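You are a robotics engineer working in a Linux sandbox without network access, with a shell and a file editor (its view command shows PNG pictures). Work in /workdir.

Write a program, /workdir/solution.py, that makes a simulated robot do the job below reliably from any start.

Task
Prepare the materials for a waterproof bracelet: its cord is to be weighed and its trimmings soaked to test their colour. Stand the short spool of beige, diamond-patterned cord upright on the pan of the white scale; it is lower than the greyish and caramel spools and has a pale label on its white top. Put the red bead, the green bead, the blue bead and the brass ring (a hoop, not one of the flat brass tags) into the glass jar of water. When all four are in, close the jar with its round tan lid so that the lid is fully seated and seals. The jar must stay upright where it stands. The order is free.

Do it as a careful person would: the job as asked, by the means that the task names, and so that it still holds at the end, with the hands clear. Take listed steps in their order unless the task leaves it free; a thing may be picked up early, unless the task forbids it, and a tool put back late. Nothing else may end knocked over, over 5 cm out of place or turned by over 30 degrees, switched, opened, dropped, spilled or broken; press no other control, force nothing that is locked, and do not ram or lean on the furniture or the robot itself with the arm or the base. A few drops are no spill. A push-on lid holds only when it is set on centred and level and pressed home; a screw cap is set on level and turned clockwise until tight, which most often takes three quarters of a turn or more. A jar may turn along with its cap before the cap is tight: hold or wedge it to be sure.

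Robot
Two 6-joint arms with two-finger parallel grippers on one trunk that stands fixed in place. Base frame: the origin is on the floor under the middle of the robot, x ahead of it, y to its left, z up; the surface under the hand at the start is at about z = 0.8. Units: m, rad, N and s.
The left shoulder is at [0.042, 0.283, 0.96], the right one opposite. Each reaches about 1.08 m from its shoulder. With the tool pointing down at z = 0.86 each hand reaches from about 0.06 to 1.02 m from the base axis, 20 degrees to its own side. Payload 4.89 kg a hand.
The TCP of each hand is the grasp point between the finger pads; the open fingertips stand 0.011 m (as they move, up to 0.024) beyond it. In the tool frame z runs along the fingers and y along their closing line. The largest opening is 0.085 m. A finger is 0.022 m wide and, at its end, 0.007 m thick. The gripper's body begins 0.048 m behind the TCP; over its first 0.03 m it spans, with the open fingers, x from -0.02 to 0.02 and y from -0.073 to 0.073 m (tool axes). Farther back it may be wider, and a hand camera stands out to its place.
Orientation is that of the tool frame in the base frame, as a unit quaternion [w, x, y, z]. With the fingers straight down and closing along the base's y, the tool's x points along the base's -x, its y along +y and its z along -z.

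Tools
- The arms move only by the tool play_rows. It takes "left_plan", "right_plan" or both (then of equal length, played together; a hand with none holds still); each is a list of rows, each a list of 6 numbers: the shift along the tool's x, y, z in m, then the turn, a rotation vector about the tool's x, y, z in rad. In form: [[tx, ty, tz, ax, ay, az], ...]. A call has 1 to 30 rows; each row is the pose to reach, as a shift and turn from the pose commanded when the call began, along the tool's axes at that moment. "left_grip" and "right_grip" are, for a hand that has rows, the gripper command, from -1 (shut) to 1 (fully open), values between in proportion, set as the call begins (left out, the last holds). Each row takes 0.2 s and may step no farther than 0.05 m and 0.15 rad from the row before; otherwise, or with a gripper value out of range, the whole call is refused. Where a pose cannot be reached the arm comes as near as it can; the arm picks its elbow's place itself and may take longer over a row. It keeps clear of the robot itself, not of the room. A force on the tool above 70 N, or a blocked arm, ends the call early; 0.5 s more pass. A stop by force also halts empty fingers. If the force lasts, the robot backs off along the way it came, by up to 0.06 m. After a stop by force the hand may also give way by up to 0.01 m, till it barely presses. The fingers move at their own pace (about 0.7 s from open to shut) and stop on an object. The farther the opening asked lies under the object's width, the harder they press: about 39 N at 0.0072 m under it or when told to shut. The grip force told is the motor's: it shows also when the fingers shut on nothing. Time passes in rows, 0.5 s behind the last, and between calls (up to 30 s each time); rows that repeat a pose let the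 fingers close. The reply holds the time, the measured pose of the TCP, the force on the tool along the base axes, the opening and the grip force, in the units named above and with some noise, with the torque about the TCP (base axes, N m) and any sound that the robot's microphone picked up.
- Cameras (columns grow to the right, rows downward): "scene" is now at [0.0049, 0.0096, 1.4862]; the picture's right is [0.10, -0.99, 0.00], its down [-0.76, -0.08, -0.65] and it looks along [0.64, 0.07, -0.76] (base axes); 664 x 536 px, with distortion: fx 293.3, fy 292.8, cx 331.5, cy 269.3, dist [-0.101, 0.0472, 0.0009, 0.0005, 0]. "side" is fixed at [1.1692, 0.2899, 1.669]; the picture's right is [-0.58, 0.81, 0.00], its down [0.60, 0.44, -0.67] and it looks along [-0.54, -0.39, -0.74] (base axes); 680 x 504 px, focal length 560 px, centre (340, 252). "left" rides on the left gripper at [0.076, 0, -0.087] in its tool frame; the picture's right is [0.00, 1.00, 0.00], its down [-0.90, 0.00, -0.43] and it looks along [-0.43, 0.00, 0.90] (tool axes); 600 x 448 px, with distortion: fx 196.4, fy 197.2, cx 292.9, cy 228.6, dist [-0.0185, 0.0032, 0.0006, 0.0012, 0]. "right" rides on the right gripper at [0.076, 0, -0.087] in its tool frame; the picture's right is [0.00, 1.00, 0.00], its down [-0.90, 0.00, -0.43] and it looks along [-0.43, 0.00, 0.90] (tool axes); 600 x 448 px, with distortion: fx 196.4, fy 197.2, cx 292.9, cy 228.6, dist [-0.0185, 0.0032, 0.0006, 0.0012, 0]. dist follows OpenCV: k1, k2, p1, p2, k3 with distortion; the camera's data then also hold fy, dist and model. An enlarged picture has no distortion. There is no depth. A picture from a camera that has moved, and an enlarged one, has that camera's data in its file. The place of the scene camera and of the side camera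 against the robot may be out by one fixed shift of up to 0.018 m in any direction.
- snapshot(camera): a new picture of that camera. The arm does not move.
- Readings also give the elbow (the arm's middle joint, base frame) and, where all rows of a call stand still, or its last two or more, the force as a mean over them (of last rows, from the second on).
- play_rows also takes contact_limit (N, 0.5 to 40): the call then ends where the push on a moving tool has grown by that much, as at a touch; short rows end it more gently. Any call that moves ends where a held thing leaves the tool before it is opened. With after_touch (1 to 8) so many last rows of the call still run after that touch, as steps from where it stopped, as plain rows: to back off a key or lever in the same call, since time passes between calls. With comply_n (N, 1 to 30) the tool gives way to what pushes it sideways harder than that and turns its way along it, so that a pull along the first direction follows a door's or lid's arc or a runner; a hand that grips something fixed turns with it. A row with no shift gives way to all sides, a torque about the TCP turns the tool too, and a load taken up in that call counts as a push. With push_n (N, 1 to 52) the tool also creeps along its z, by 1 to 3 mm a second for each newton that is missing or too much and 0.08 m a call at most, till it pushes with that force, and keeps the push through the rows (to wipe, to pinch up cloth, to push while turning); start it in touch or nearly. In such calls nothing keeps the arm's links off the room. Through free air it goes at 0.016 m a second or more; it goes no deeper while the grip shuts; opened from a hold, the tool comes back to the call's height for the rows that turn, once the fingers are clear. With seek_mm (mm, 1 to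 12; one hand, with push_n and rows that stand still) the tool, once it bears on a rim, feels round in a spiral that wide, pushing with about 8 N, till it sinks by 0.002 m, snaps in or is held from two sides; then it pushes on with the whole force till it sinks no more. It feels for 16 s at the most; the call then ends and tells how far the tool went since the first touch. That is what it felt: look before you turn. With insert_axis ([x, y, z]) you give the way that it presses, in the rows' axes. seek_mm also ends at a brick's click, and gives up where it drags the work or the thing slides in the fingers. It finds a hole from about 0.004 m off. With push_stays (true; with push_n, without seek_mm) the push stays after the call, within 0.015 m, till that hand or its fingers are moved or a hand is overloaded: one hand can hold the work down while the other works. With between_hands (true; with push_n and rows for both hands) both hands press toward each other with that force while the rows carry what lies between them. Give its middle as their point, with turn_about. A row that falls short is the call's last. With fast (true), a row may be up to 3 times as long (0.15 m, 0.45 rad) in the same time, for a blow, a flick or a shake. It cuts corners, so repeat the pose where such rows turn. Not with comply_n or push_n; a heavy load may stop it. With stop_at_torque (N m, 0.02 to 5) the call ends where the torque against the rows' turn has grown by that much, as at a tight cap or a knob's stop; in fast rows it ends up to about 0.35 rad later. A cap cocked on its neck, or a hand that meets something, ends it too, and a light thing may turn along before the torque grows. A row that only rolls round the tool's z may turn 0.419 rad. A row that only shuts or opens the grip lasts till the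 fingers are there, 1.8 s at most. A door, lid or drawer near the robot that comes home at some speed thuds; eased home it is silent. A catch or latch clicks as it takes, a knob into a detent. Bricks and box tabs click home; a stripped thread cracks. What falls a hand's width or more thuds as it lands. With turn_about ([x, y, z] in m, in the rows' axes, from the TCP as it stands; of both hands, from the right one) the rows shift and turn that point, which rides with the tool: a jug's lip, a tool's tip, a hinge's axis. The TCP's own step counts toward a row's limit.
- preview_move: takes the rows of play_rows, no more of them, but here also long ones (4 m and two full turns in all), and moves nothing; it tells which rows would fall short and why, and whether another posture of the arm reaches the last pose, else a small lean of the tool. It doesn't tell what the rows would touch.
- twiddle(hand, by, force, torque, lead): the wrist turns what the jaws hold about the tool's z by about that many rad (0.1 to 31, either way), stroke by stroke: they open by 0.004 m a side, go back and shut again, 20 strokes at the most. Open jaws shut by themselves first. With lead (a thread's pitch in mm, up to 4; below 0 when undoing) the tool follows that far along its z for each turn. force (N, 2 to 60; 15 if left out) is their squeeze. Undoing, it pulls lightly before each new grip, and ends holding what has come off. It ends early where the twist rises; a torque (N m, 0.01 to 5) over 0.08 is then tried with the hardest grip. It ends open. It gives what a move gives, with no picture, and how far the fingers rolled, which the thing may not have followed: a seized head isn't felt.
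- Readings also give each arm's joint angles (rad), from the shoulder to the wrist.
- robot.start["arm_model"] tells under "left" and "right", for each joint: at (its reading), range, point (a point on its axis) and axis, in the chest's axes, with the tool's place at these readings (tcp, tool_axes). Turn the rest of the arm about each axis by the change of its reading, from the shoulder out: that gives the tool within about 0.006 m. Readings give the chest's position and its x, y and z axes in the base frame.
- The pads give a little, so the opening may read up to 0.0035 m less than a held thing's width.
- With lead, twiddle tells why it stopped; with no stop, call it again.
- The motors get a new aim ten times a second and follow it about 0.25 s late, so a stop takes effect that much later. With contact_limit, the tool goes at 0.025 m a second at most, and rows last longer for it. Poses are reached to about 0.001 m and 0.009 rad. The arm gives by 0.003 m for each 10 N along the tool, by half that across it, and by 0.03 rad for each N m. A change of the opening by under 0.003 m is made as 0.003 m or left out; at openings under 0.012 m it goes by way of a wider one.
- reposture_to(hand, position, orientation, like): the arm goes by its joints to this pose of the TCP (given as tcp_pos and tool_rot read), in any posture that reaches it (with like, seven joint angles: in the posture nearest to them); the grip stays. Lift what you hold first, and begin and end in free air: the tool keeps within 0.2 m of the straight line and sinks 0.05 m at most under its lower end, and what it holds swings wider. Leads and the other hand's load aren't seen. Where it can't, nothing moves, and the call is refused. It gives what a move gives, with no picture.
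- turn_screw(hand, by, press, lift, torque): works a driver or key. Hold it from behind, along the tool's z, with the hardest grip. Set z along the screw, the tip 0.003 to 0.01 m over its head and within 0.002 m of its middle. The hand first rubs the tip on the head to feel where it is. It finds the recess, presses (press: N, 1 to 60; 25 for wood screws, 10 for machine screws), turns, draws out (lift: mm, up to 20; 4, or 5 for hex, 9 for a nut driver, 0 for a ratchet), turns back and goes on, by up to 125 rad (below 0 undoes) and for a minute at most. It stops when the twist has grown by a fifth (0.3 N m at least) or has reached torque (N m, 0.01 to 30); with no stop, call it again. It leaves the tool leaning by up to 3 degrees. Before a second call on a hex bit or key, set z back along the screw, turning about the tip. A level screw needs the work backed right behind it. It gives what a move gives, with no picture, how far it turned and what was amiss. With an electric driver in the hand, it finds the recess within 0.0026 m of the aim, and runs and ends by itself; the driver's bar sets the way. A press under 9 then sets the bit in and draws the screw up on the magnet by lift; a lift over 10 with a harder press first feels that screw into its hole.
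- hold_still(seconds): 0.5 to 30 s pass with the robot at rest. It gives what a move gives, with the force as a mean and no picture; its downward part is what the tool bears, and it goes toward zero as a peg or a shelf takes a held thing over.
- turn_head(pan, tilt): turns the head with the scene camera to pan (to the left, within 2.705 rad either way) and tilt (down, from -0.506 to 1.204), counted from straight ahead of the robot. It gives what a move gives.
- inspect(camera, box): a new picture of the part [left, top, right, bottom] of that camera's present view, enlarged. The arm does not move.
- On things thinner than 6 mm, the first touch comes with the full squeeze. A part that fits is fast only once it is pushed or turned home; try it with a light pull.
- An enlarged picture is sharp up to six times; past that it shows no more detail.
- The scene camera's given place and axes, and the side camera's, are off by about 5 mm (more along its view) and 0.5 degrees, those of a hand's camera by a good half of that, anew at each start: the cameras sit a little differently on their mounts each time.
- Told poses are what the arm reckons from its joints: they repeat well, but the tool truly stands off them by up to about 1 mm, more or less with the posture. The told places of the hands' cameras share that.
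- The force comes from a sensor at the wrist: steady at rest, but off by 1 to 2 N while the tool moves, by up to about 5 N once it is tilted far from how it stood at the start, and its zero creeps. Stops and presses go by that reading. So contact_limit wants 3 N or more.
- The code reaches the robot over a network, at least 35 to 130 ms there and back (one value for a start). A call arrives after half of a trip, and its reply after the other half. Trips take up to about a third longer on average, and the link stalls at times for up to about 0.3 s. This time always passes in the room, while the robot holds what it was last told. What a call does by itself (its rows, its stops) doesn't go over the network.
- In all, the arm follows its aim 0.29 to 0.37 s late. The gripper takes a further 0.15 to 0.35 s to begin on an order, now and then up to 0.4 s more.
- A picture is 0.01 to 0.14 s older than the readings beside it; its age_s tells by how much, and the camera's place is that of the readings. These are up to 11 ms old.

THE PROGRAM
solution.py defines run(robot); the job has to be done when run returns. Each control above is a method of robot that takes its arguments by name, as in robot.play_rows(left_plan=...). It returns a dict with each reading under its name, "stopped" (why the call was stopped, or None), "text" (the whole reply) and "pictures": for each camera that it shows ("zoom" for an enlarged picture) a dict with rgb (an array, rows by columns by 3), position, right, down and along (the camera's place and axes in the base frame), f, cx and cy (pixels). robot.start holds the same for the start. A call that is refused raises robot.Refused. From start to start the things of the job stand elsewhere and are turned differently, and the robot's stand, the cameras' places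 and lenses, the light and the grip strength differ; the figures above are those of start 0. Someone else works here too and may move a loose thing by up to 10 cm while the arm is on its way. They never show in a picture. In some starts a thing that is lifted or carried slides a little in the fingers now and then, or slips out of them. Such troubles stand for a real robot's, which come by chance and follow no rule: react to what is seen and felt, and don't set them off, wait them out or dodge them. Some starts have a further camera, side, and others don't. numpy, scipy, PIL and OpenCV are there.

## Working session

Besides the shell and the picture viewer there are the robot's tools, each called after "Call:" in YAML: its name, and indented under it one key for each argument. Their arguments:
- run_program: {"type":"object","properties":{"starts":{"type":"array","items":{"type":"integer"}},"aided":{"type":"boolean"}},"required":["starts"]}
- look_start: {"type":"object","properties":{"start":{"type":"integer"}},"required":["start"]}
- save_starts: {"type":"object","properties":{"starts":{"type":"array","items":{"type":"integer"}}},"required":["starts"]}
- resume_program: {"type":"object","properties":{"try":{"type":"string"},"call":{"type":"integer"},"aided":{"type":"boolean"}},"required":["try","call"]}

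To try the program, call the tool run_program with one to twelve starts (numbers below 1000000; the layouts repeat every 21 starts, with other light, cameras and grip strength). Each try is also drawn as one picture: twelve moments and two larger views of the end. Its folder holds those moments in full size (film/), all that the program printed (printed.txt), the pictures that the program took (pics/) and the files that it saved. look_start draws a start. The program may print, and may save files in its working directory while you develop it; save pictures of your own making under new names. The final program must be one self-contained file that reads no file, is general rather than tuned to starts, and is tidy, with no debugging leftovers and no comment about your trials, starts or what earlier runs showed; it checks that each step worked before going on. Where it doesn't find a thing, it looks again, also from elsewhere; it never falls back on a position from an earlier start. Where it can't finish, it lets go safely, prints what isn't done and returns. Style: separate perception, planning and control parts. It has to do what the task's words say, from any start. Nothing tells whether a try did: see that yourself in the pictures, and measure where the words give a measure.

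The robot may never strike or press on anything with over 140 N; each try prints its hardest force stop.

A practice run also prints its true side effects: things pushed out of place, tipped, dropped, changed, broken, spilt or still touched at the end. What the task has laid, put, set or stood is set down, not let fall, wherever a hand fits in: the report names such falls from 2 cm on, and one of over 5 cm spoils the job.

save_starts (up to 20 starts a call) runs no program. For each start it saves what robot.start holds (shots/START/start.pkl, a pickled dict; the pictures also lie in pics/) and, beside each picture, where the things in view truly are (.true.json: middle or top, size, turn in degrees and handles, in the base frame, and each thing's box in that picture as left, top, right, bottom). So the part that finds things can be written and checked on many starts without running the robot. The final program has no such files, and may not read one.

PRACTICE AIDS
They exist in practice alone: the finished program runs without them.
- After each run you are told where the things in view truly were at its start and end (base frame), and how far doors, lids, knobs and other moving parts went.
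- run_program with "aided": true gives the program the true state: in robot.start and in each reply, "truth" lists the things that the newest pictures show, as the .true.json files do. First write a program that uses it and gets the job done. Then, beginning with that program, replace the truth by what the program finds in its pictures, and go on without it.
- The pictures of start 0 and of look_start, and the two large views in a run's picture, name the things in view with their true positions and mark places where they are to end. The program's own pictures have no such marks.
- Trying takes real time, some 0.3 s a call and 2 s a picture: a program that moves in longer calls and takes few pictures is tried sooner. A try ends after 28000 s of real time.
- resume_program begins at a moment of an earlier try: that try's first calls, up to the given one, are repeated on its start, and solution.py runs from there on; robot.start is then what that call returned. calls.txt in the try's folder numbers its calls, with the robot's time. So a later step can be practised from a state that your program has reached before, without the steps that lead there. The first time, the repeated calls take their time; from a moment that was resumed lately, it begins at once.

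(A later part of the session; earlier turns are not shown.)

```bash
cd /workdir/dev/src; cat 40_control* 52_job*
```

```text
# ------------------------------------------------------------------------------------------------
# Control
# ------------------------------------------------------------------------------------------------

ROW_TURN, ROWS_PER_CALL = 0.13, 21
BRISK, GENTLE, CREEPING = 0.04, 0.015, 0.003  # the length of a row
PARKED = {hand: np.array([0.48, SIDE[hand] * 0.58, 1.17, 0.0, 0.0, 0.0]) for hand in HANDS}


def ramp(rows):
    """Shares of the way for a move worth so many full rows, with a gentle start and end."""
    for count in itertools.count(1):
        order = np.arange(1, count + 1)
        steps = np.minimum(1.0, np.minimum(order, order[::-1]) / 3)
        if steps.sum() >= rows:
            return np.cumsum(steps) / steps.sum()


def paced(corners, step):
    """Evenly paced poses [row, hand] along straight legs through corners [corner, hand]."""
    change = np.diff(corners, axis=0)
    turn = abs(change[..., 3]) + np.linalg.norm(change[..., 4:], axis=-1)
    rows = np.maximum(np.linalg.norm(change[..., :3], axis=-1) / step, turn / min(ROW_TURN, 5 * step)).max(1)
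    total = np.r_[0.0, np.cumsum(rows + 1e-6)]
    return interpolate.interp1d(total / total[-1], corners, axis=0)(np.minimum(ramp(total[-1]), 1.0))


def rows_from(start, poses):
    """The poses as shifts and turns in the tool frame of the start pose."""
    axes = tool_axes(start)
    turn = Rotation.from_matrix(axes.T @ tool_axes(poses)).as_rotvec()
    return np.hstack([(poses[:, :3] - start[:3]) @ axes, turn]).round(6).tolist()


class Body:
    """Moves the arms and keeps the newest readings."""

    def __init__(self, robot):
        self.robot, self.reading = robot, robot.start
        self.arms = {hand: Arm(hand, robot.start) for hand in HANDS}
        self.aim = {hand: self.pose(hand) for hand in HANDS}

    def call(self, control, **arguments):
        try:
            self.reading = getattr(self.robot, control)(**arguments)
        except self.robot.Refused as refusal:
            raise Trouble(f"the robot refused a move: {refusal}") from refusal
        return self.reading["stopped"]

    def pose(self, hand):
        axes = Rotation.from_quat(np.roll(self.reading[hand + "_tool_rot"], -1)).as_matrix()
        return self.arms[hand].unwound(pose_from_axes(self.reading[hand + "_tcp_pos"], axes))

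    def force(self, hand):
        return np.array(self.reading[hand + "_force"])

    def opening(self, hand):
        return self.reading[hand + "_grip_width"]

    def follow(self, starts, ways, step, rounded=False, **options):
        """Plays each hand's way, slowing at its corners unless `rounded`; returns why it stopped, or None."""
        hands = list(ways)
        corners = np.array([[starts[hand]] + [self.arms[hand].unwound(pose) for pose in np.atleast_2d(ways[hand])]
                            for hand in hands]).swapaxes(0, 1)
        legs = [corners] if rounded else [corners[i:i + 2] for i in range(len(corners) - 1)]
        path = np.concatenate([corners[:1]] + [paced(leg, step) for leg in legs])
        for first in range(0, len(path) - 1, ROWS_PER_CALL):
            part = path[first:first + ROWS_PER_CALL + 1]
            plans = {hand + "_plan": rows_from(part[0, i], part[1:, i]) for i, hand in enumerate(hands)}
            if self.call("play_rows", **plans, **options):
                self.aim.update({hand: self.pose(hand) for hand in hands})
                return self.reading["stopped"]
        self.aim.update(zip(hands, path[-1]))
        return None

    def move(self, ways, step=BRISK):
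        """Moves hands through free air, from where they are measured to be."""
        stopped = self.follow({hand: self.pose(hand) for hand in ways}, ways, step)
        if stopped:
            raise Trouble(stopped)

    def steer(self, ways, step=GENTLE, **options):
        """Moves hands on from their last aims, so that a push is kept; returns why it stopped, or None."""
        return self.follow(self.aim, ways, step, **options)

    def feel(self, ways, limit=3, step=CREEPING):
        """Moves slowly and stops at a touch; returns whether it stopped."""
        return bool(self.steer(ways, step, contact_limit=limit))

    def settle(self, poses):
        """Moves to poses near by and takes out what is left of the error."""
        for _ in range(2):
            errors = np.array([self.pose(hand) - self.arms[hand].unwound(pose) for hand, pose in poses.items()])
            if abs(errors[:, :3]).max() > 0.0004 or abs(errors[:, 3:]).max() > 0.006:
                self.move(poses, GENTLE)

    def is_at(self, hand, pose):
        return abs(self.pose(hand) - self.arms[hand].unwound(pose)).max() < 0.008

    def travel(self, goals):
        """Brings hands to poses by way of the travel height, after parking a hand that has no goal."""
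        for poses in ({hand: PARKED[hand] for hand in HANDS if hand not in goals}, goals):
            ways = {hand: plan_transit(self.arms[hand], self.pose(hand), pose)
                    for hand, pose in poses.items() if not self.is_at(hand, pose)}
            if ways:
                self.move(ways)

    def grip(self, opening, *hands):
        """Drives the fingers of these hands to an opening."""
        command = float(np.clip(2 * opening / MAX_OPENING - 1, -1, 1))
        self.call("play_rows", **{hand + "_plan": [[0.0] * 6] * 5 for hand in hands},
                  **{hand + "_grip": command for hand in hands})

    def press(self, hand, force):
        """Pushes along the fingers with a force, starting in touch."""
        self.call("play_rows", **{hand + "_plan": [[0.0] * 6] * 15}, push_n=force)
        self.aim[hand] = self.pose(hand)

    def rest(self):
        self.call("hold_still", seconds=0.5)


ATTEMPTS = 5
TRIMMINGS = (RING, *BEADS)


class Job:
    """The steps of the job, each with its check."""

    def __init__(self, robot):
        self.body = Body(robot)
        self.scout = Scout(self.body)

    def foot(self, name):
        return self.scout.seen[name].foot

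    def achieve(self, goal, act, check=lambda: True):
        """Tries a step until its check holds; returns whether it does."""
        for _ in range(ATTEMPTS):
            try:
                act()
                if check():
                    return True
                print(f"{goal}: not so yet")
            except Trouble as trouble:
                print(f"{goal}: {trouble}")
        return False

    def calibrate(self, hand):
        self.scout.find(LID)
        self.scout.calibrate(hand)

    def prepare(self):
        """Calibrates the hand cameras and measures what stands in the way."""
        self.scout.survey()
        for hand in reversed(HANDS):
            self.achieve(f"{hand} camera calibrated", lambda: self.calibrate(hand))
        for name in (SCALE, JAR, SPOOL):
            try:
                self.scout.find(name)
            except Trouble as trouble:
                print(trouble)
        if SPOOL in self.scout.seen:
            self.scout.map_spools()

    # The spool

    def pinch_spool(self, hand, pinch):
        """Pinches the spool and lifts it a little."""
        body = self.body
        body.travel({hand: body.arms[hand].within_reach(at_height(pinch, TRAVEL_HEIGHT))})
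        body.grip(PINCH_OPENING, hand)
        body.move({hand: shifted(pinch, 0.02 * UP - 0.08 * tool_axes(pinch)[:, 2])})
        self.scout.confirm(SPOOL, hand)
        body.move({hand: shifted(pinch, 0.02 * UP)})
        body.settle({hand: shifted(pinch, 0.012 * UP)})
        if body.feel({hand: pinch}):
            raise Trouble("the finger missed the spool's bore")
        body.settle({hand: pinch})
        body.grip(PINCH_WIDTH - 0.012, hand)
        if not -0.002 < body.opening(hand) - PINCH_WIDTH < 0.0009:
            body.grip(PINCH_OPENING, hand)
            raise Trouble("the pinch does not sit on the spool")

    def weigh_spool(self):
        body, scout = self.body, self.scout
        if SCALE not in scout.seen:
            scout.find(SCALE)
        scout.find(SPOOL)
        pan, spool = self.foot(SCALE), scout.seen[SPOOL]
        goals = [pan] + [pan + np.r_[0.015 * heading(bearing(arm.base - pan)), 0.0] for arm in body.arms.values()]
        hand, grip, route, angles = plan_carry(body.arms, *spool, goals, scout.obstacles(SPOOL))
        pinch, way = placed(grip, spool.foot, angles[0]), placed(grip, route, angles)
        self.pinch_spool(hand, pinch)
        try:
            self.bear(hand, way[:1], PINCH_WIDTH, step=0.006)
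            self.bear(hand, way, PINCH_WIDTH, rounded=True)
            scout.seen[SPOOL] = Sighting(at_height(route[-1], PAN_TOP))
            body.feel({hand: at_height(way[-1], pinch[2] - spool.foot[2] + PAN_TOP - 0.002)})
        finally:
            body.grip(PINCH_OPENING, hand)
            body.move({hand: shifted(body.pose(hand), 0.03 * UP)}, GENTLE)

    def bear(self, hand, way, width, **options):
        """Carries a held thing along a way and makes sure that it is still held."""
        stopped = self.body.steer({hand: way}, **options)
        if stopped or abs(self.body.opening(hand) - width) > 0.004:
            raise Trouble(stopped or "the thing slipped out of the fingers")

    def spool_is_on_pan(self):
        self.scout.find(SPOOL)
        return self.foot(SPOOL)[2] == PAN_TOP and distance(self.foot(SPOOL), self.foot(SCALE)) < PAN_HALF - SPOOL_RADIUS

    # The trimmings

    def pick(self, name):
        """Takes a bead or the ring off the table; returns the hand that holds it."""
        body, scout = self.body, self.scout
        view, width = scout.find(name), 2 * RADIUS[name]
        foot, opening = self.foot(name), width + 0.013
        hand = scout.nearest_hand(foot)
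        stand = plan_pick(body.arms[hand], body.pose(hand), foot, opening, scout.obstacles(),
                          litter_round(view, foot, RADIUS[name]))
        body.grip(opening, hand)
        body.travel({hand: shifted(stand, 0.06 * UP)})
        stand = shifted(stand, scout.confirm(name, hand) - foot)
        body.settle({hand: shifted(stand, 0.025 * UP)})
        body.feel({hand: shifted(stand, 0.006 * UP)}, step=0.005) or body.feel({hand: shifted(stand, -0.005 * UP)})
        if body.pose(hand)[2] > stand[2] + 0.002:
            raise Trouble("the fingers came down on something")
        above = finger_reach(width) - finger_reach(opening) + (0.0 if name == RING else 0.0012)
        body.move({hand: shifted(body.pose(hand), above * UP)}, GENTLE)
        body.grip(width - 0.009, hand)
        if abs(body.opening(hand) - width) > 0.004:
            body.grip(opening, hand)
            raise Trouble("the fingers did not close on it")
        return hand

    def release_in_jar(self, hand, width):
        body, scout = self.body, self.scout
        opening = width + 0.006
        release = plan_release(body.arms[hand], body.pose(hand), self.foot(JAR), opening, scout.obstacles(JAR))
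        self.bear(hand, plan_transit(body.arms[hand], body.pose(hand), at_height(release, JAR_RIM + 0.055)), width, step=BRISK)
        scout.confirm(JAR, hand)
        body.settle({hand: at_height(release, JAR_RIM + 0.035)})
        if body.feel({hand: release}, 4, 0.005):
            raise Trouble("the hand met the jar")
        body.grip(opening, hand)
        body.move({hand: at_height(release, JAR_RIM + 0.055)})

    def soak(self, name):
        body, width = self.body, 2 * RADIUS[name]
        if JAR not in self.scout.seen:
            self.scout.find(JAR)
        hand = self.pick(name)
        taken = body.pose(hand)
        try:
            self.release_in_jar(hand, width)
        except Trouble:
            if abs(body.opening(hand) - width) < 0.004:
                body.travel({hand: shifted(taken, 0.02 * UP)})
                body.feel({hand: taken})
            body.grip(width + 0.006, hand)
            self.scout.find(JAR)
            raise

    # The lid

    def cradle_lid(self, cradle, lid, angle):
        """Squeezes the lid between the two hands; returns the gap at which they hold it."""
        body = self.body
        body.travel({})
        body.grip(CRADLE_OPENING, *HANDS)
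        body.travel(cradle.poses(at_height(lid, TRAVEL_HEIGHT), angle, 0.05))
        body.move(cradle.poses(lid + 0.11 * UP, angle, CRADLE_GAP))
        body.move(cradle.poses(lid + 0.06 * UP, angle, CRADLE_GAP))
        self.scout.confirm(LID, self.scout.nearest_hand(lid))
        body.settle(cradle.poses(lid + 0.03 * UP, angle, CRADLE_GAP))
        if body.feel(cradle.poses(lid, angle, CRADLE_GAP), 4, 0.005):
            raise Trouble("a hand came down on something")
        body.settle(cradle.poses(lid, angle, 0.004))
        body.rest()
        free = {hand: body.force(hand) for hand in HANDS}
        for gap in np.arange(-0.003, -0.0095, -0.001):
            body.steer(cradle.poses(lid, angle, gap), CREEPING)
            if min(np.linalg.norm((body.force(hand) - free[hand])[:2]) for hand in HANDS) > 9:
                return gap, free
        raise Trouble("the lid is not between the hands")

    def carry_lid(self, goal):
        """Carries the lid from where it lies to a place on the table or to its seat on the jar."""
        body, lid = self.body, self.foot(LID)
        cradle, route, angles = plan_cradle(body.arms, lid, goal, self.foot(JAR), self.scout.obstacles(LID, JAR))
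        try:
            gap, free = self.cradle_lid(cradle, lid, angles[0])
            for place, angle, step in ((lid + 0.01 * UP, angles[0], 0.004), (route[0], angles[0], GENTLE), (route, angles, GENTLE),
                                       (goal + 0.016 * UP, angles[-1], GENTLE)):
                stopped = body.steer(cradle.poses(place, angle, gap), step, rounded=True)
                if stopped or max(np.linalg.norm((body.force(hand) - free[hand])[:2]) for hand in HANDS) < 4:
                    raise Trouble(stopped or "the lid slipped out of the hands")
            self.scout.seen[LID] = Sighting(goal)
            body.feel(cradle.poses(goal - 0.004 * UP, angles[-1], gap), 5)
        finally:
            apart = {hand: shifted(body.aim[hand], np.r_[-0.015 * heading(bearing(body.aim[hand][4:])), 0.0]) for hand in HANDS}
            if body.steer(apart, 0.005):
                body.move(apart, 0.005)
            body.move({hand: at_height(apart[hand], TRAVEL_HEIGHT) for hand in HANDS})
            body.travel({})

    def close_jar(self):
        scout = self.scout
        scout.find(LID)
        if self.foot(LID)[2] > TABLE:
            self.carry_lid(self.lid_rest)
            scout.find(LID)
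        self.lid_rest = self.foot(LID)
        scout.find(JAR)
        self.carry_lid(at_height(self.foot(JAR), TABLE + LID_RISE))

    def lid_is_home(self):
        """Presses the lid down with the fingertips and feels whether it lies at its seated height."""
        body, scout = self.body, self.scout
        scout.find(LID)
        if self.foot(LID)[2] == TABLE or distance(self.foot(LID), self.foot(JAR)) > 0.004:
            return False
        hand = scout.nearest_hand(self.foot(JAR))
        top = at_height(self.foot(JAR), LID_TOP + LID_RISE)
        touch = plan_pick(body.arms[hand], body.pose(hand), top, CRADLE_OPENING, [], [])
        touch[2] += top[2] - TABLE
        body.travel({hand: shifted(touch, 0.02 * UP)})
        body.settle({hand: shifted(touch, 0.02 * UP)})
        body.feel({hand: shifted(touch, -0.004 * UP)})
        body.press(hand, 30)
        body.settle({hand: shifted(body.pose(hand), 0.008 * UP)})
        touched = body.feel({hand: shifted(touch, -0.004 * UP)})
        height = body.pose(hand)[2] - touch[2]
        body.move({hand: shifted(touch, 0.03 * UP)}, GENTLE)
        return touched and height < 0.0015

    def do(self):
        """Does all steps; returns the goals that were not reached."""
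        self.prepare()
        done = {"spool on the scale": self.achieve("spool on the scale", self.weigh_spool, self.spool_is_on_pan)}
        for name in TRIMMINGS:
            goal = f"{name} in the jar"
            done[goal] = self.achieve(goal, lambda: self.soak(name), lambda: self.scout.sees_in_jar(name))
        soaking = all(done[f"{name} in the jar"] for name in TRIMMINGS)
        done["jar closed"] = soaking and self.achieve("jar closed", self.close_jar, self.lid_is_home)
        self.body.travel({})
        return [goal for goal, reached in done.items() if not reached]


def run(robot):
    undone = Job(robot).do()
    print("Not done: " + ", ".join(undone) if undone else "All done.")
```

```bash
cd /workdir/dev/src; cat 22_detect* 24_recognise*
```

```text
Circle = collections.namedtuple("Circle", "middle radius share edge")


class View:
    """Pictures taken from one place, with the cameras that took them."""

    def __init__(self, pictures, cameras):
        self.cameras, self.position = cameras, cameras[0].position
        self.images = [cv2.GaussianBlur(picture["rgb"].astype(np.float32), (0, 0), 0.7) for picture in pictures]
        pixels = np.concatenate([image[::4, ::4].reshape(-1, 3) for image in self.images]) + 1
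        pale = pixels[saturation(pixels) <= max(0.25, np.quantile(saturation(pixels), 0.2))]
        self.white = np.median(pale[pale.sum(1) >= np.quantile(pale.sum(1), 0.4)], axis=0)

    def colours(self, points):
        """The colours at a 2-D array of points; black where no picture shows them."""
        colours = np.zeros(points.shape, np.float32)
        margin = np.zeros(points.shape[:2])
        for image, camera in zip(self.images, self.cameras):
            pixels = camera.pixels(points)
            inside = np.minimum(pixels, camera.size - 1 - pixels).min(-1)
            taken = cv2.remap(image, (pixels - 0.5).astype(np.float32), None, cv2.INTER_LINEAR,
                              borderMode=cv2.BORDER_REPLICATE)
            colours[inside > margin] = taken[inside > margin]
            margin = np.maximum(margin, inside)
        return (colours + 1) / self.white

    def around(self, centre, radii, count=120):
        """The angles of so many spokes round a centre, and the colours [spoke, radius] on them."""
        angles = np.linspace(0, 2 * np.pi, count, endpoint=False)
        level = centre[:2] + heading(angles)[:, None] * np.asarray(radii)[:, None]
        return angles, self.colours(np.dstack([level, np.full(level.shape[:2], centre[2])]))

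    def slide(self, place, z):
        """The point at height z that this view shows at the same spot as the place."""
        return self.position + (place - self.position) * (z - self.position[2]) / (place[2] - self.position[2])


class Plan:
    """A view redrawn on the level plane at height z, within `half` of a centre."""

    def __init__(self, view, centre, half, z, cell):
        half = np.broadcast_to(half, 2)
        xs, ys = (np.arange(centre[i] - half[i], centre[i] + half[i], cell) for i in (0, 1))
        self.points = np.dstack([*np.meshgrid(xs, ys, indexing="ij"), np.full((len(xs), len(ys)), z)])
        self.colours, self.cell = view.colours(self.points), cell

    def band(self, inner, outer):
        """A kernel that averages between two radii, and the bearing of each of its cells."""
        steps = np.arange(-np.ceil(outer / self.cell), np.ceil(outer / self.cell) + 1) * self.cell
        x, y = np.meshgrid(steps, steps, indexing="ij")
        kernel = (np.hypot(x, y) >= inner) & (np.hypot(x, y) <= outer)
        return kernel / kernel.sum(), np.arctan2(y, x)

    def mean(self, values, inner, outer):
        """For each cell, the mean of the values between two radii round it."""
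        return cv2.filter2D(values.astype(np.float32), -1, self.band(inner, outer)[0])

    def circles(self, radius):
        """For each cell, how much of a circle round it runs along edges (1 is all of it)."""
        shade = cv2.GaussianBlur(np.log(self.colours.mean(-1) + 0.05), (0, 0), 0.8)
        slope = np.gradient(shade, axis=0) + 1j * np.gradient(shade, axis=1)
        grain = slope ** 2 / (abs(slope) ** 2 + 0.012 ** 2)
        kernel, angle = self.band(radius - 1.5 * self.cell, radius + 1.5 * self.cell)
        return (cv2.filter2D(grain.real.astype(np.float32), -1, kernel * np.cos(2 * angle))
                + cv2.filter2D(grain.imag.astype(np.float32), -1, kernel * np.sin(2 * angle)))

    def peaks(self, score, least, apart):
        """The places where a score is highest within `apart` and at least `least`, best first."""
        top = (score == ndimage.maximum_filter(score, int(2 * apart / self.cell))) & (score >= least)
        places = []
        for place in self.points[top][np.argsort(-score[top])]:
            if all(distance(place, other) > apart for other in places):
                places.append(place)
        return places

    def blobs(self, mask, least, most):
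        """The middles of the roundish patches of a mask whose area lies between two bounds."""
        mask = cv2.morphologyEx(mask.astype(np.uint8), cv2.MORPH_OPEN, np.ones((3, 3), np.uint8))
        places = []
        for outline in cv2.findContours(mask, cv2.RETR_EXTERNAL, cv2.CHAIN_APPROX_NONE)[0]:
            moments = cv2.moments(cv2.convexHull(outline))
            filled = moments["m00"] / (np.pi * cv2.minEnclosingCircle(outline)[1] ** 2)
            if least < moments["m00"] * self.cell ** 2 < most and filled > 0.45:
                cells = np.array([moments["m01"], moments["m10"], 0.0]) / moments["m00"]
                places.append(self.points[0, 0] + cells * self.cell)
        return places


def saturation(colours):
    return 1 - colours.min(-1) / colours.max(-1)


def yellowness(colours):
    red, green, blue = np.moveaxis(colours, -1, 0)
    return (np.minimum(red, 1.15 * green) - blue) / (colours.max(-1) + 0.05)


def tealness(colours):
    return np.log(colours[..., 1:].min(-1) / colours[..., 0])


def is_yellow(colours, least=0.25):
    return (yellowness(colours) > least) & (colours[..., 0] > 0.95 * colours[..., 1])


def is_colour(colours, name):
    red, green, blue = np.moveaxis(colours + 0.02, -1, 0)
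    if name == "red":
        return (red > 1.8 * green) & (red > 1.8 * blue) & (green - blue < 0.12 * red)
    if name == "green":
        return (green > 1.4 * red) & (green > 1.2 * blue)
    return (blue > 1.7 * red) & (blue > 1.4 * green)


def is_bare(colours):
    """Whether colours could be those of the bare table, in light or shade."""
    return (saturation(colours) < 0.28) & (colours.mean(-1) > 0.3)


def round_edge(view, place, radius, reach, shade):
    """Fits a circle to where `shade` falls most steeply outward, within `reach` of a guess.

    Returns its middle, its radius, the share of the edge that agrees with it, and that edge.
    """
    for window in (reach, reach / 2.5):
        radii = np.arange(radius - window, radius + window, 0.0001)
        angles, colours = view.around(place, radii)
        fall = -ndimage.gaussian_filter1d(shade(colours), 3, axis=1, order=1, mode="nearest")
        edge = place[:2] + heading(angles) * radii[fall.argmax(1), None]
        circle = np.r_[place[:2], radius]
        for scale in (0.002, 0.0004):
            circle = optimize.least_squares(lambda c: distance(edge, c) - c[2], circle, loss="cauchy", f_scale=scale).x
        place, radius = np.r_[circle[:2], place[2]], circle[2]
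    agree = abs(distance(edge, place) - radius) < 0.0008
    return Circle(place, radius, agree.mean(), np.c_[edge, np.full(len(edge), place[2])])


def find_beads(view, centre, half, colour, z=TABLE + BEAD_HEIGHT / 2):
    """The places of beads of one colour that have bare table round them, the freest first."""
    plan = Plan(view, centre, half, z, 0.001 if np.max(half) > 0.1 else 0.0004)
    found = []
    for place in plan.blobs(is_colour(plan.colours, colour), 130e-6, 650e-6):
        bare = is_bare(view.around(place, np.arange(0.018, 0.06, 0.004))[1])
        if bare[:, :3].mean() > 0.5:
            found.append((bare.mean(), place))
    return [place for _, place in sorted(found, key=lambda item: -item[0])]


def find_rings(view, centre, half, z=TABLE + RING_HEIGHT / 2):
    """The places of brass hoops; a flat tag has no hole and does not count."""
    plan = Plan(view, centre, half, z, 0.001 if np.max(half) > 0.1 else 0.0004)
    brass = np.clip(yellowness(plan.colours) / 0.4, 0, 1)
    inner = RING_RADIUS - RING_HEIGHT
    beside = np.maximum(plan.mean(brass, 0, inner - 0.004), plan.mean(brass, RING_RADIUS + 0.003, RING_RADIUS + 0.008))
    places = plan.peaks(plan.mean(brass, inner, RING_RADIUS) - beside, 0.3, 0.02)
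    hoop = np.linspace(inner, RING_RADIUS, 5)
    return [place for place in places if is_yellow(view.around(place, hoop)[1], 0.2).any(1).mean() > 0.8]


def find_lids(view, centre, half, z=LID_EDGE):
    """The outlines of round tan discs of the lid's size."""
    plan = Plan(view, centre, half, z, 0.002)
    tan = is_yellow(plan.colours) & (plan.colours.max(-1) > 0.45)
    score = plan.mean(tan, 0, LID_RADIUS) - plan.mean(tan, LID_RADIUS + 0.002, LID_RADIUS + 0.02)
    return [round_edge(view, place, LID_RADIUS, 0.008, lambda colours: np.minimum(yellowness(colours), 0.3))
            for place in plan.peaks(score, 0.7, 0.05)]


def find_jars(view, centre, half):
    """The water's edge in jars, the best first; the surface is a faintly teal disc with a dark border."""
    plan = Plan(view, centre, half, WATER_LEVEL, 0.002)
    bare, light = is_bare(plan.colours), plan.colours.max(-1)

    def tint(inner, outer):
        return plan.mean(tealness(plan.colours) * bare, inner, outer) / (plan.mean(bare, inner, outer) + 0.01)
    teal = np.clip((tint(0, WATER_RADIUS) - tint(JAR_RADIUS + 0.002, JAR_RADIUS + 0.015)) / 0.06, 0, 1)
    hub = plan.mean(light < 0.45 * plan.mean(light, 0, WATER_RADIUS), 0, HUB_RADIUS) > 0.12
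    clear = (plan.mean(bare, 0, WATER_RADIUS) > 0.7) & ~hub
    edges = [round_edge(view, place, WATER_RADIUS, 0.005, lambda colours: -np.log(colours[..., 0]))
             for place in plan.peaks(plan.circles(WATER_RADIUS) * teal * clear, 0.2, 0.06)[:8]]
    edges = [edge for edge in edges if abs(edge.radius - WATER_RADIUS) < 0.003 and edge.share > 0.5]
    return sorted(edges, key=lambda edge: -edge.share)


def find_spool_tops(view, centre, half, z):
    """The outlines of white discs with a dark hub."""
    plan = Plan(view, centre, half, z, 0.002)
    light = np.log(plan.colours.mean(-1) + 0.05)
    flange = HUB_RADIUS + 0.008, SPOOL_RADIUS - 0.008
    white = plan.mean(is_bare(plan.colours), *flange) > 0.9
    hub = plan.mean(light, *flange) - plan.mean(light, 0, HUB_RADIUS - 0.004) > 0.35
    circles = np.max([plan.circles(SPOOL_RADIUS + more) for more in (-0.003, 0, 0.003)], axis=0)

    def whiteness(colours):
        return np.minimum(colours.min(-1) / np.median(colours[:, 0].min(-1)), 1.1)
    return [round_edge(view, place, SPOOL_RADIUS, 0.007, whiteness)
            for place in plan.peaks(circles * (white & hub), 0.3, 0.06)]


def has_bare_bore(view, place):
    """Whether a white disc is dark in its very middle."""
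    light = view.around(place, [0.0, 0.004, 0.008, 0.034], 24)[1].mean(-1)
    return np.mean(light[:, :3] < 0.55 * np.median(light[:, 3])) > 0.5


def label_share(view, place):
    """How much of a spool's dark hub is covered by a pale label."""
    light = view.around(place, [HUB_RADIUS - 0.002, HUB_RADIUS + 0.02])[1].mean(-1)
    return np.mean(light[:, 0] > 0.6 * np.median(light[:, 1]))


def beige_share(view, place):
    """How much of the side of a spool that faces the camera is beige."""
    around = place[:2] + 0.036 * heading(bearing(view.position - place) + np.linspace(-1, 1, 21))
    points = [[[x, y, z] for x, y in around] for z in place[2] - np.linspace(0.03, 0.07, 9)]
    colours = view.colours(np.array(points))
    red, green, blue = np.moveaxis(colours, -1, 0)
    return np.mean((red > green) & (green - blue > 0.4 * (red - green)) & (abs(saturation(colours) - 0.42) < 0.22))


def notch_bearing(view, place):
    """The bearing of one of the six notches round a spool's bore."""
    angles, colours = view.around(place, np.arange(0.0085, 0.0115, 0.0005), 180)
    light = colours.mean((1, 2))
    dips = ndimage.grey_closing(light, 24, mode="wrap") - light
    return np.angle(np.sum(dips * np.exp(6j * angles))) / 6


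def find_scales(view, centre, half):
    """The pan's middle and the bearing of the scale's back, from its green and yellow keys."""
    plan = Plan(view, centre, half, PAN_TOP - 0.002, 0.001)
    greens = plan.blobs(is_colour(plan.colours, "green"), 90e-6, 450e-6)
    yellows = plan.blobs(is_yellow(plan.colours, 0.4), 90e-6, 450e-6)
    scales = []
    for green, yellow in itertools.product(greens, yellows):
        if abs(distance(green, yellow) - KEY_SPACING) < 0.004:
            back = bearing(green - yellow) - np.pi / 2
            pan = green[:2] + KEY_TO_PAN[0] * heading(back) + KEY_TO_PAN[1] * heading(back + np.pi / 2)
            scales.append((np.r_[pan, PAN_TOP], back))
    return scales


def fit_mount(sightings):
    """How a hand camera truly sits, from its sightings (pose, eye, outline) of the resting lid.

    Returns the shift and the turn to add to the told camera, in the tool frame, and the misfit.
    """
    def misses(guess):
        found = [guess[:3] * 0.07, guess[3:6] * 0.05]
        for pose, eye, outline in sightings:
            axes = tool_axes(pose)
            rays, true_eye = (outline - eye) @ turns(axes @ guess[3:6]).T, eye + axes @ guess[:3]
            hits = true_eye + rays * (LID_EDGE - true_eye[2]) / rays[:, 2:]
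            found.append((distance(hits, guess[6:]) - LID_RADIUS) / 3)
        return np.concatenate(found)
    guess = np.r_[np.zeros(6), sightings[0][2].mean(0)[:2]]
    fit = optimize.least_squares(misses, guess, loss="soft_l1", f_scale=0.0003, x_scale=0.001)
    return fit.x[:3], fit.x[3:6], 3 * np.sqrt(np.mean(fit.fun[6:] ** 2))


# A sighting tells where a thing's foot is and, for the spool and the scale, how it is turned.
Sighting = collections.namedtuple("Sighting", "foot bearing", defaults=[0.0])


def sight_spool(view, centre, half):
    """Low spools with a label, on the table or on the pan, the most beige first."""
    tops = [top.middle for floor in (TABLE, PAN_TOP) for top in find_spool_tops(view, centre, half, floor + FLANGE_HEIGHT)
            if abs(top.radius - SPOOL_RADIUS) < 0.0035 and label_share(view, top.middle) > 0.3]
    return [Sighting(top - FLANGE_HEIGHT * UP, notch_bearing(view, top + (HUB_HEIGHT - FLANGE_HEIGHT) * UP))
            for top in sorted(tops, key=lambda top: -beige_share(view, top))]


def sight_lid(view, centre, half):
    """Lids on the table or on the jar."""
    return [Sighting(at_height(lid.middle, floor)) for floor in (TABLE, TABLE + LID_RISE)
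            for lid in find_lids(view, centre, half, floor + LID_EDGE - TABLE)
            if abs(lid.radius - LID_RADIUS) < 0.004]


def sight(name, view, centre, half):
    """The sightings of one thing of the job within `half` of a centre, the likeliest first."""
    if name == SPOOL:
        return sight_spool(view, centre, half)
    if name == LID:
        return sight_lid(view, centre, half)
    if name == SCALE:
        return [Sighting(*scale) for scale in find_scales(view, centre, half)]
    if name == JAR:
        places = [jar.middle for jar in find_jars(view, centre, half)]
    else:
        places = find_rings(view, centre, half) if name == RING else find_beads(view, centre, half, name.split()[0])
    return [Sighting(at_height(place, TABLE)) for place in places]


def shows_in_jar(name, view, jar):
    """Whether a bead floats in the jar, or the ring lies on its bottom."""
    plan = Plan(view, jar, WATER_RADIUS, TABLE + 0.007 if name == RING else WATER_LEVEL, 0.0005)
    coloured = is_yellow(plan.colours, 0.15) if name == RING else is_colour(plan.colours, name.split()[0])
    return np.sum(coloured & (distance(plan.points, jar) < WATER_RADIUS)) * plan.cell ** 2 > 100e-6


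def litter_round(view, foot, radius):
    """Whatever lies on the table near a small thing, as thin obstacles."""
    plan = Plan(view, foot, 0.036, TABLE + 0.005, 0.003)
    lying = ~is_bare(plan.colours) & (distance(plan.points, foot) > radius + 0.005)
    return [(x, y, 0.001, TABLE + BEAD_HEIGHT) for x, y, _ in plan.points[lying]]


def tall_spools(view, centre, half):
    """The tops of the spools other than the beige one."""
    beige = [view.slide(spool.foot + FLANGE_HEIGHT * UP, TALL_SPOOL_TOP) for spool in sight_spool(view, centre, half)[:1]]
    return [top for top in find_spool_tops(view, centre, half, TALL_SPOOL_TOP)
            if has_bare_bore(view, top.middle) and all(distance(top.middle, other) > 0.03 for other in beige)]


def spool_obstacles(far, near):
    """Obstacles for spools that were seen roughly from afar and, some of them, closely by a hand."""
    offsets = [close.middle - rough.middle for close, rough in itertools.product(near, far)
               if distance(close.middle, rough.middle) < 0.055]
    shift, doubt = (np.median(offsets, axis=0), 0.008) if offsets else (0.0, 0.03)
    tops = [(top.middle, top.radius) for top in near]
    tops += [(top.middle + shift, top.radius + doubt) for top in far
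             if all(distance(top.middle + shift, close.middle) > 0.04 for close in near)]
    return [(*middle[:2], max(radius, SPOOL_RADIUS), TALL_SPOOL_TOP + 0.006) for middle, radius in tops]


def scale_obstacles(scale):
    """Cylinders that cover the scale's case."""
    return [(*(scale.foot[:2] + back * heading(scale.bearing) + aside * heading(scale.bearing + np.pi / 2)),
             0.058, PAN_TOP + 0.002) for back in (-0.108, -0.033, 0.042) for aside in (-0.043, 0.043)]


WORK_AREA = np.array([0.7, 0.0, TABLE + 0.03]), np.array([0.45, 0.6])


class Eyes:
    """Takes enlarged pictures and makes views of them."""

    def __init__(self, robot, start_poses):
        self.robot, self.start_poses = robot, start_poses
        self.cameras = {name: Camera(picture) for name, picture in robot.start["pictures"].items()}
        self.mounts = {hand: (np.zeros(3), np.zeros(3)) for hand in HANDS}

    def picture(self, name, camera, centre, half):
        box = camera.box_around(centre, half)
        if box is None:
            return self.robot.snapshot(camera=name)["pictures"][name]
        return self.robot.inspect(camera=name, box=box)["pictures"]["zoom"]

    def overview(self):
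        """The work area from the head, in four tiles."""
        centre, half = WORK_AREA[0], np.r_[WORK_AREA[1], 0.0] / 2
        pictures = [self.picture("scene", self.cameras["scene"], centre + half * (x, y, 0), half + (0.02, 0.02, 0))
                    for x in (-1, 1) for y in (-1, 1)]
        return View(pictures, [Camera(picture) for picture in pictures])

    def from_hand(self, hand, pose, centre, half):
        """A level square as the camera of a hand at this pose sees it."""
        start, axes = self.start_poses[hand], tool_axes(pose)
        expected = self.cameras[hand].moved(axes @ tool_axes(start).T, pose[:3] - start[:3], start[:3])
        picture = self.picture(hand, expected, centre, half)
        shift, turn = self.mounts[hand]
        camera = Camera(picture)
        return View([picture], [camera.moved(turns(axes @ turn), axes @ shift, camera.position)])
```

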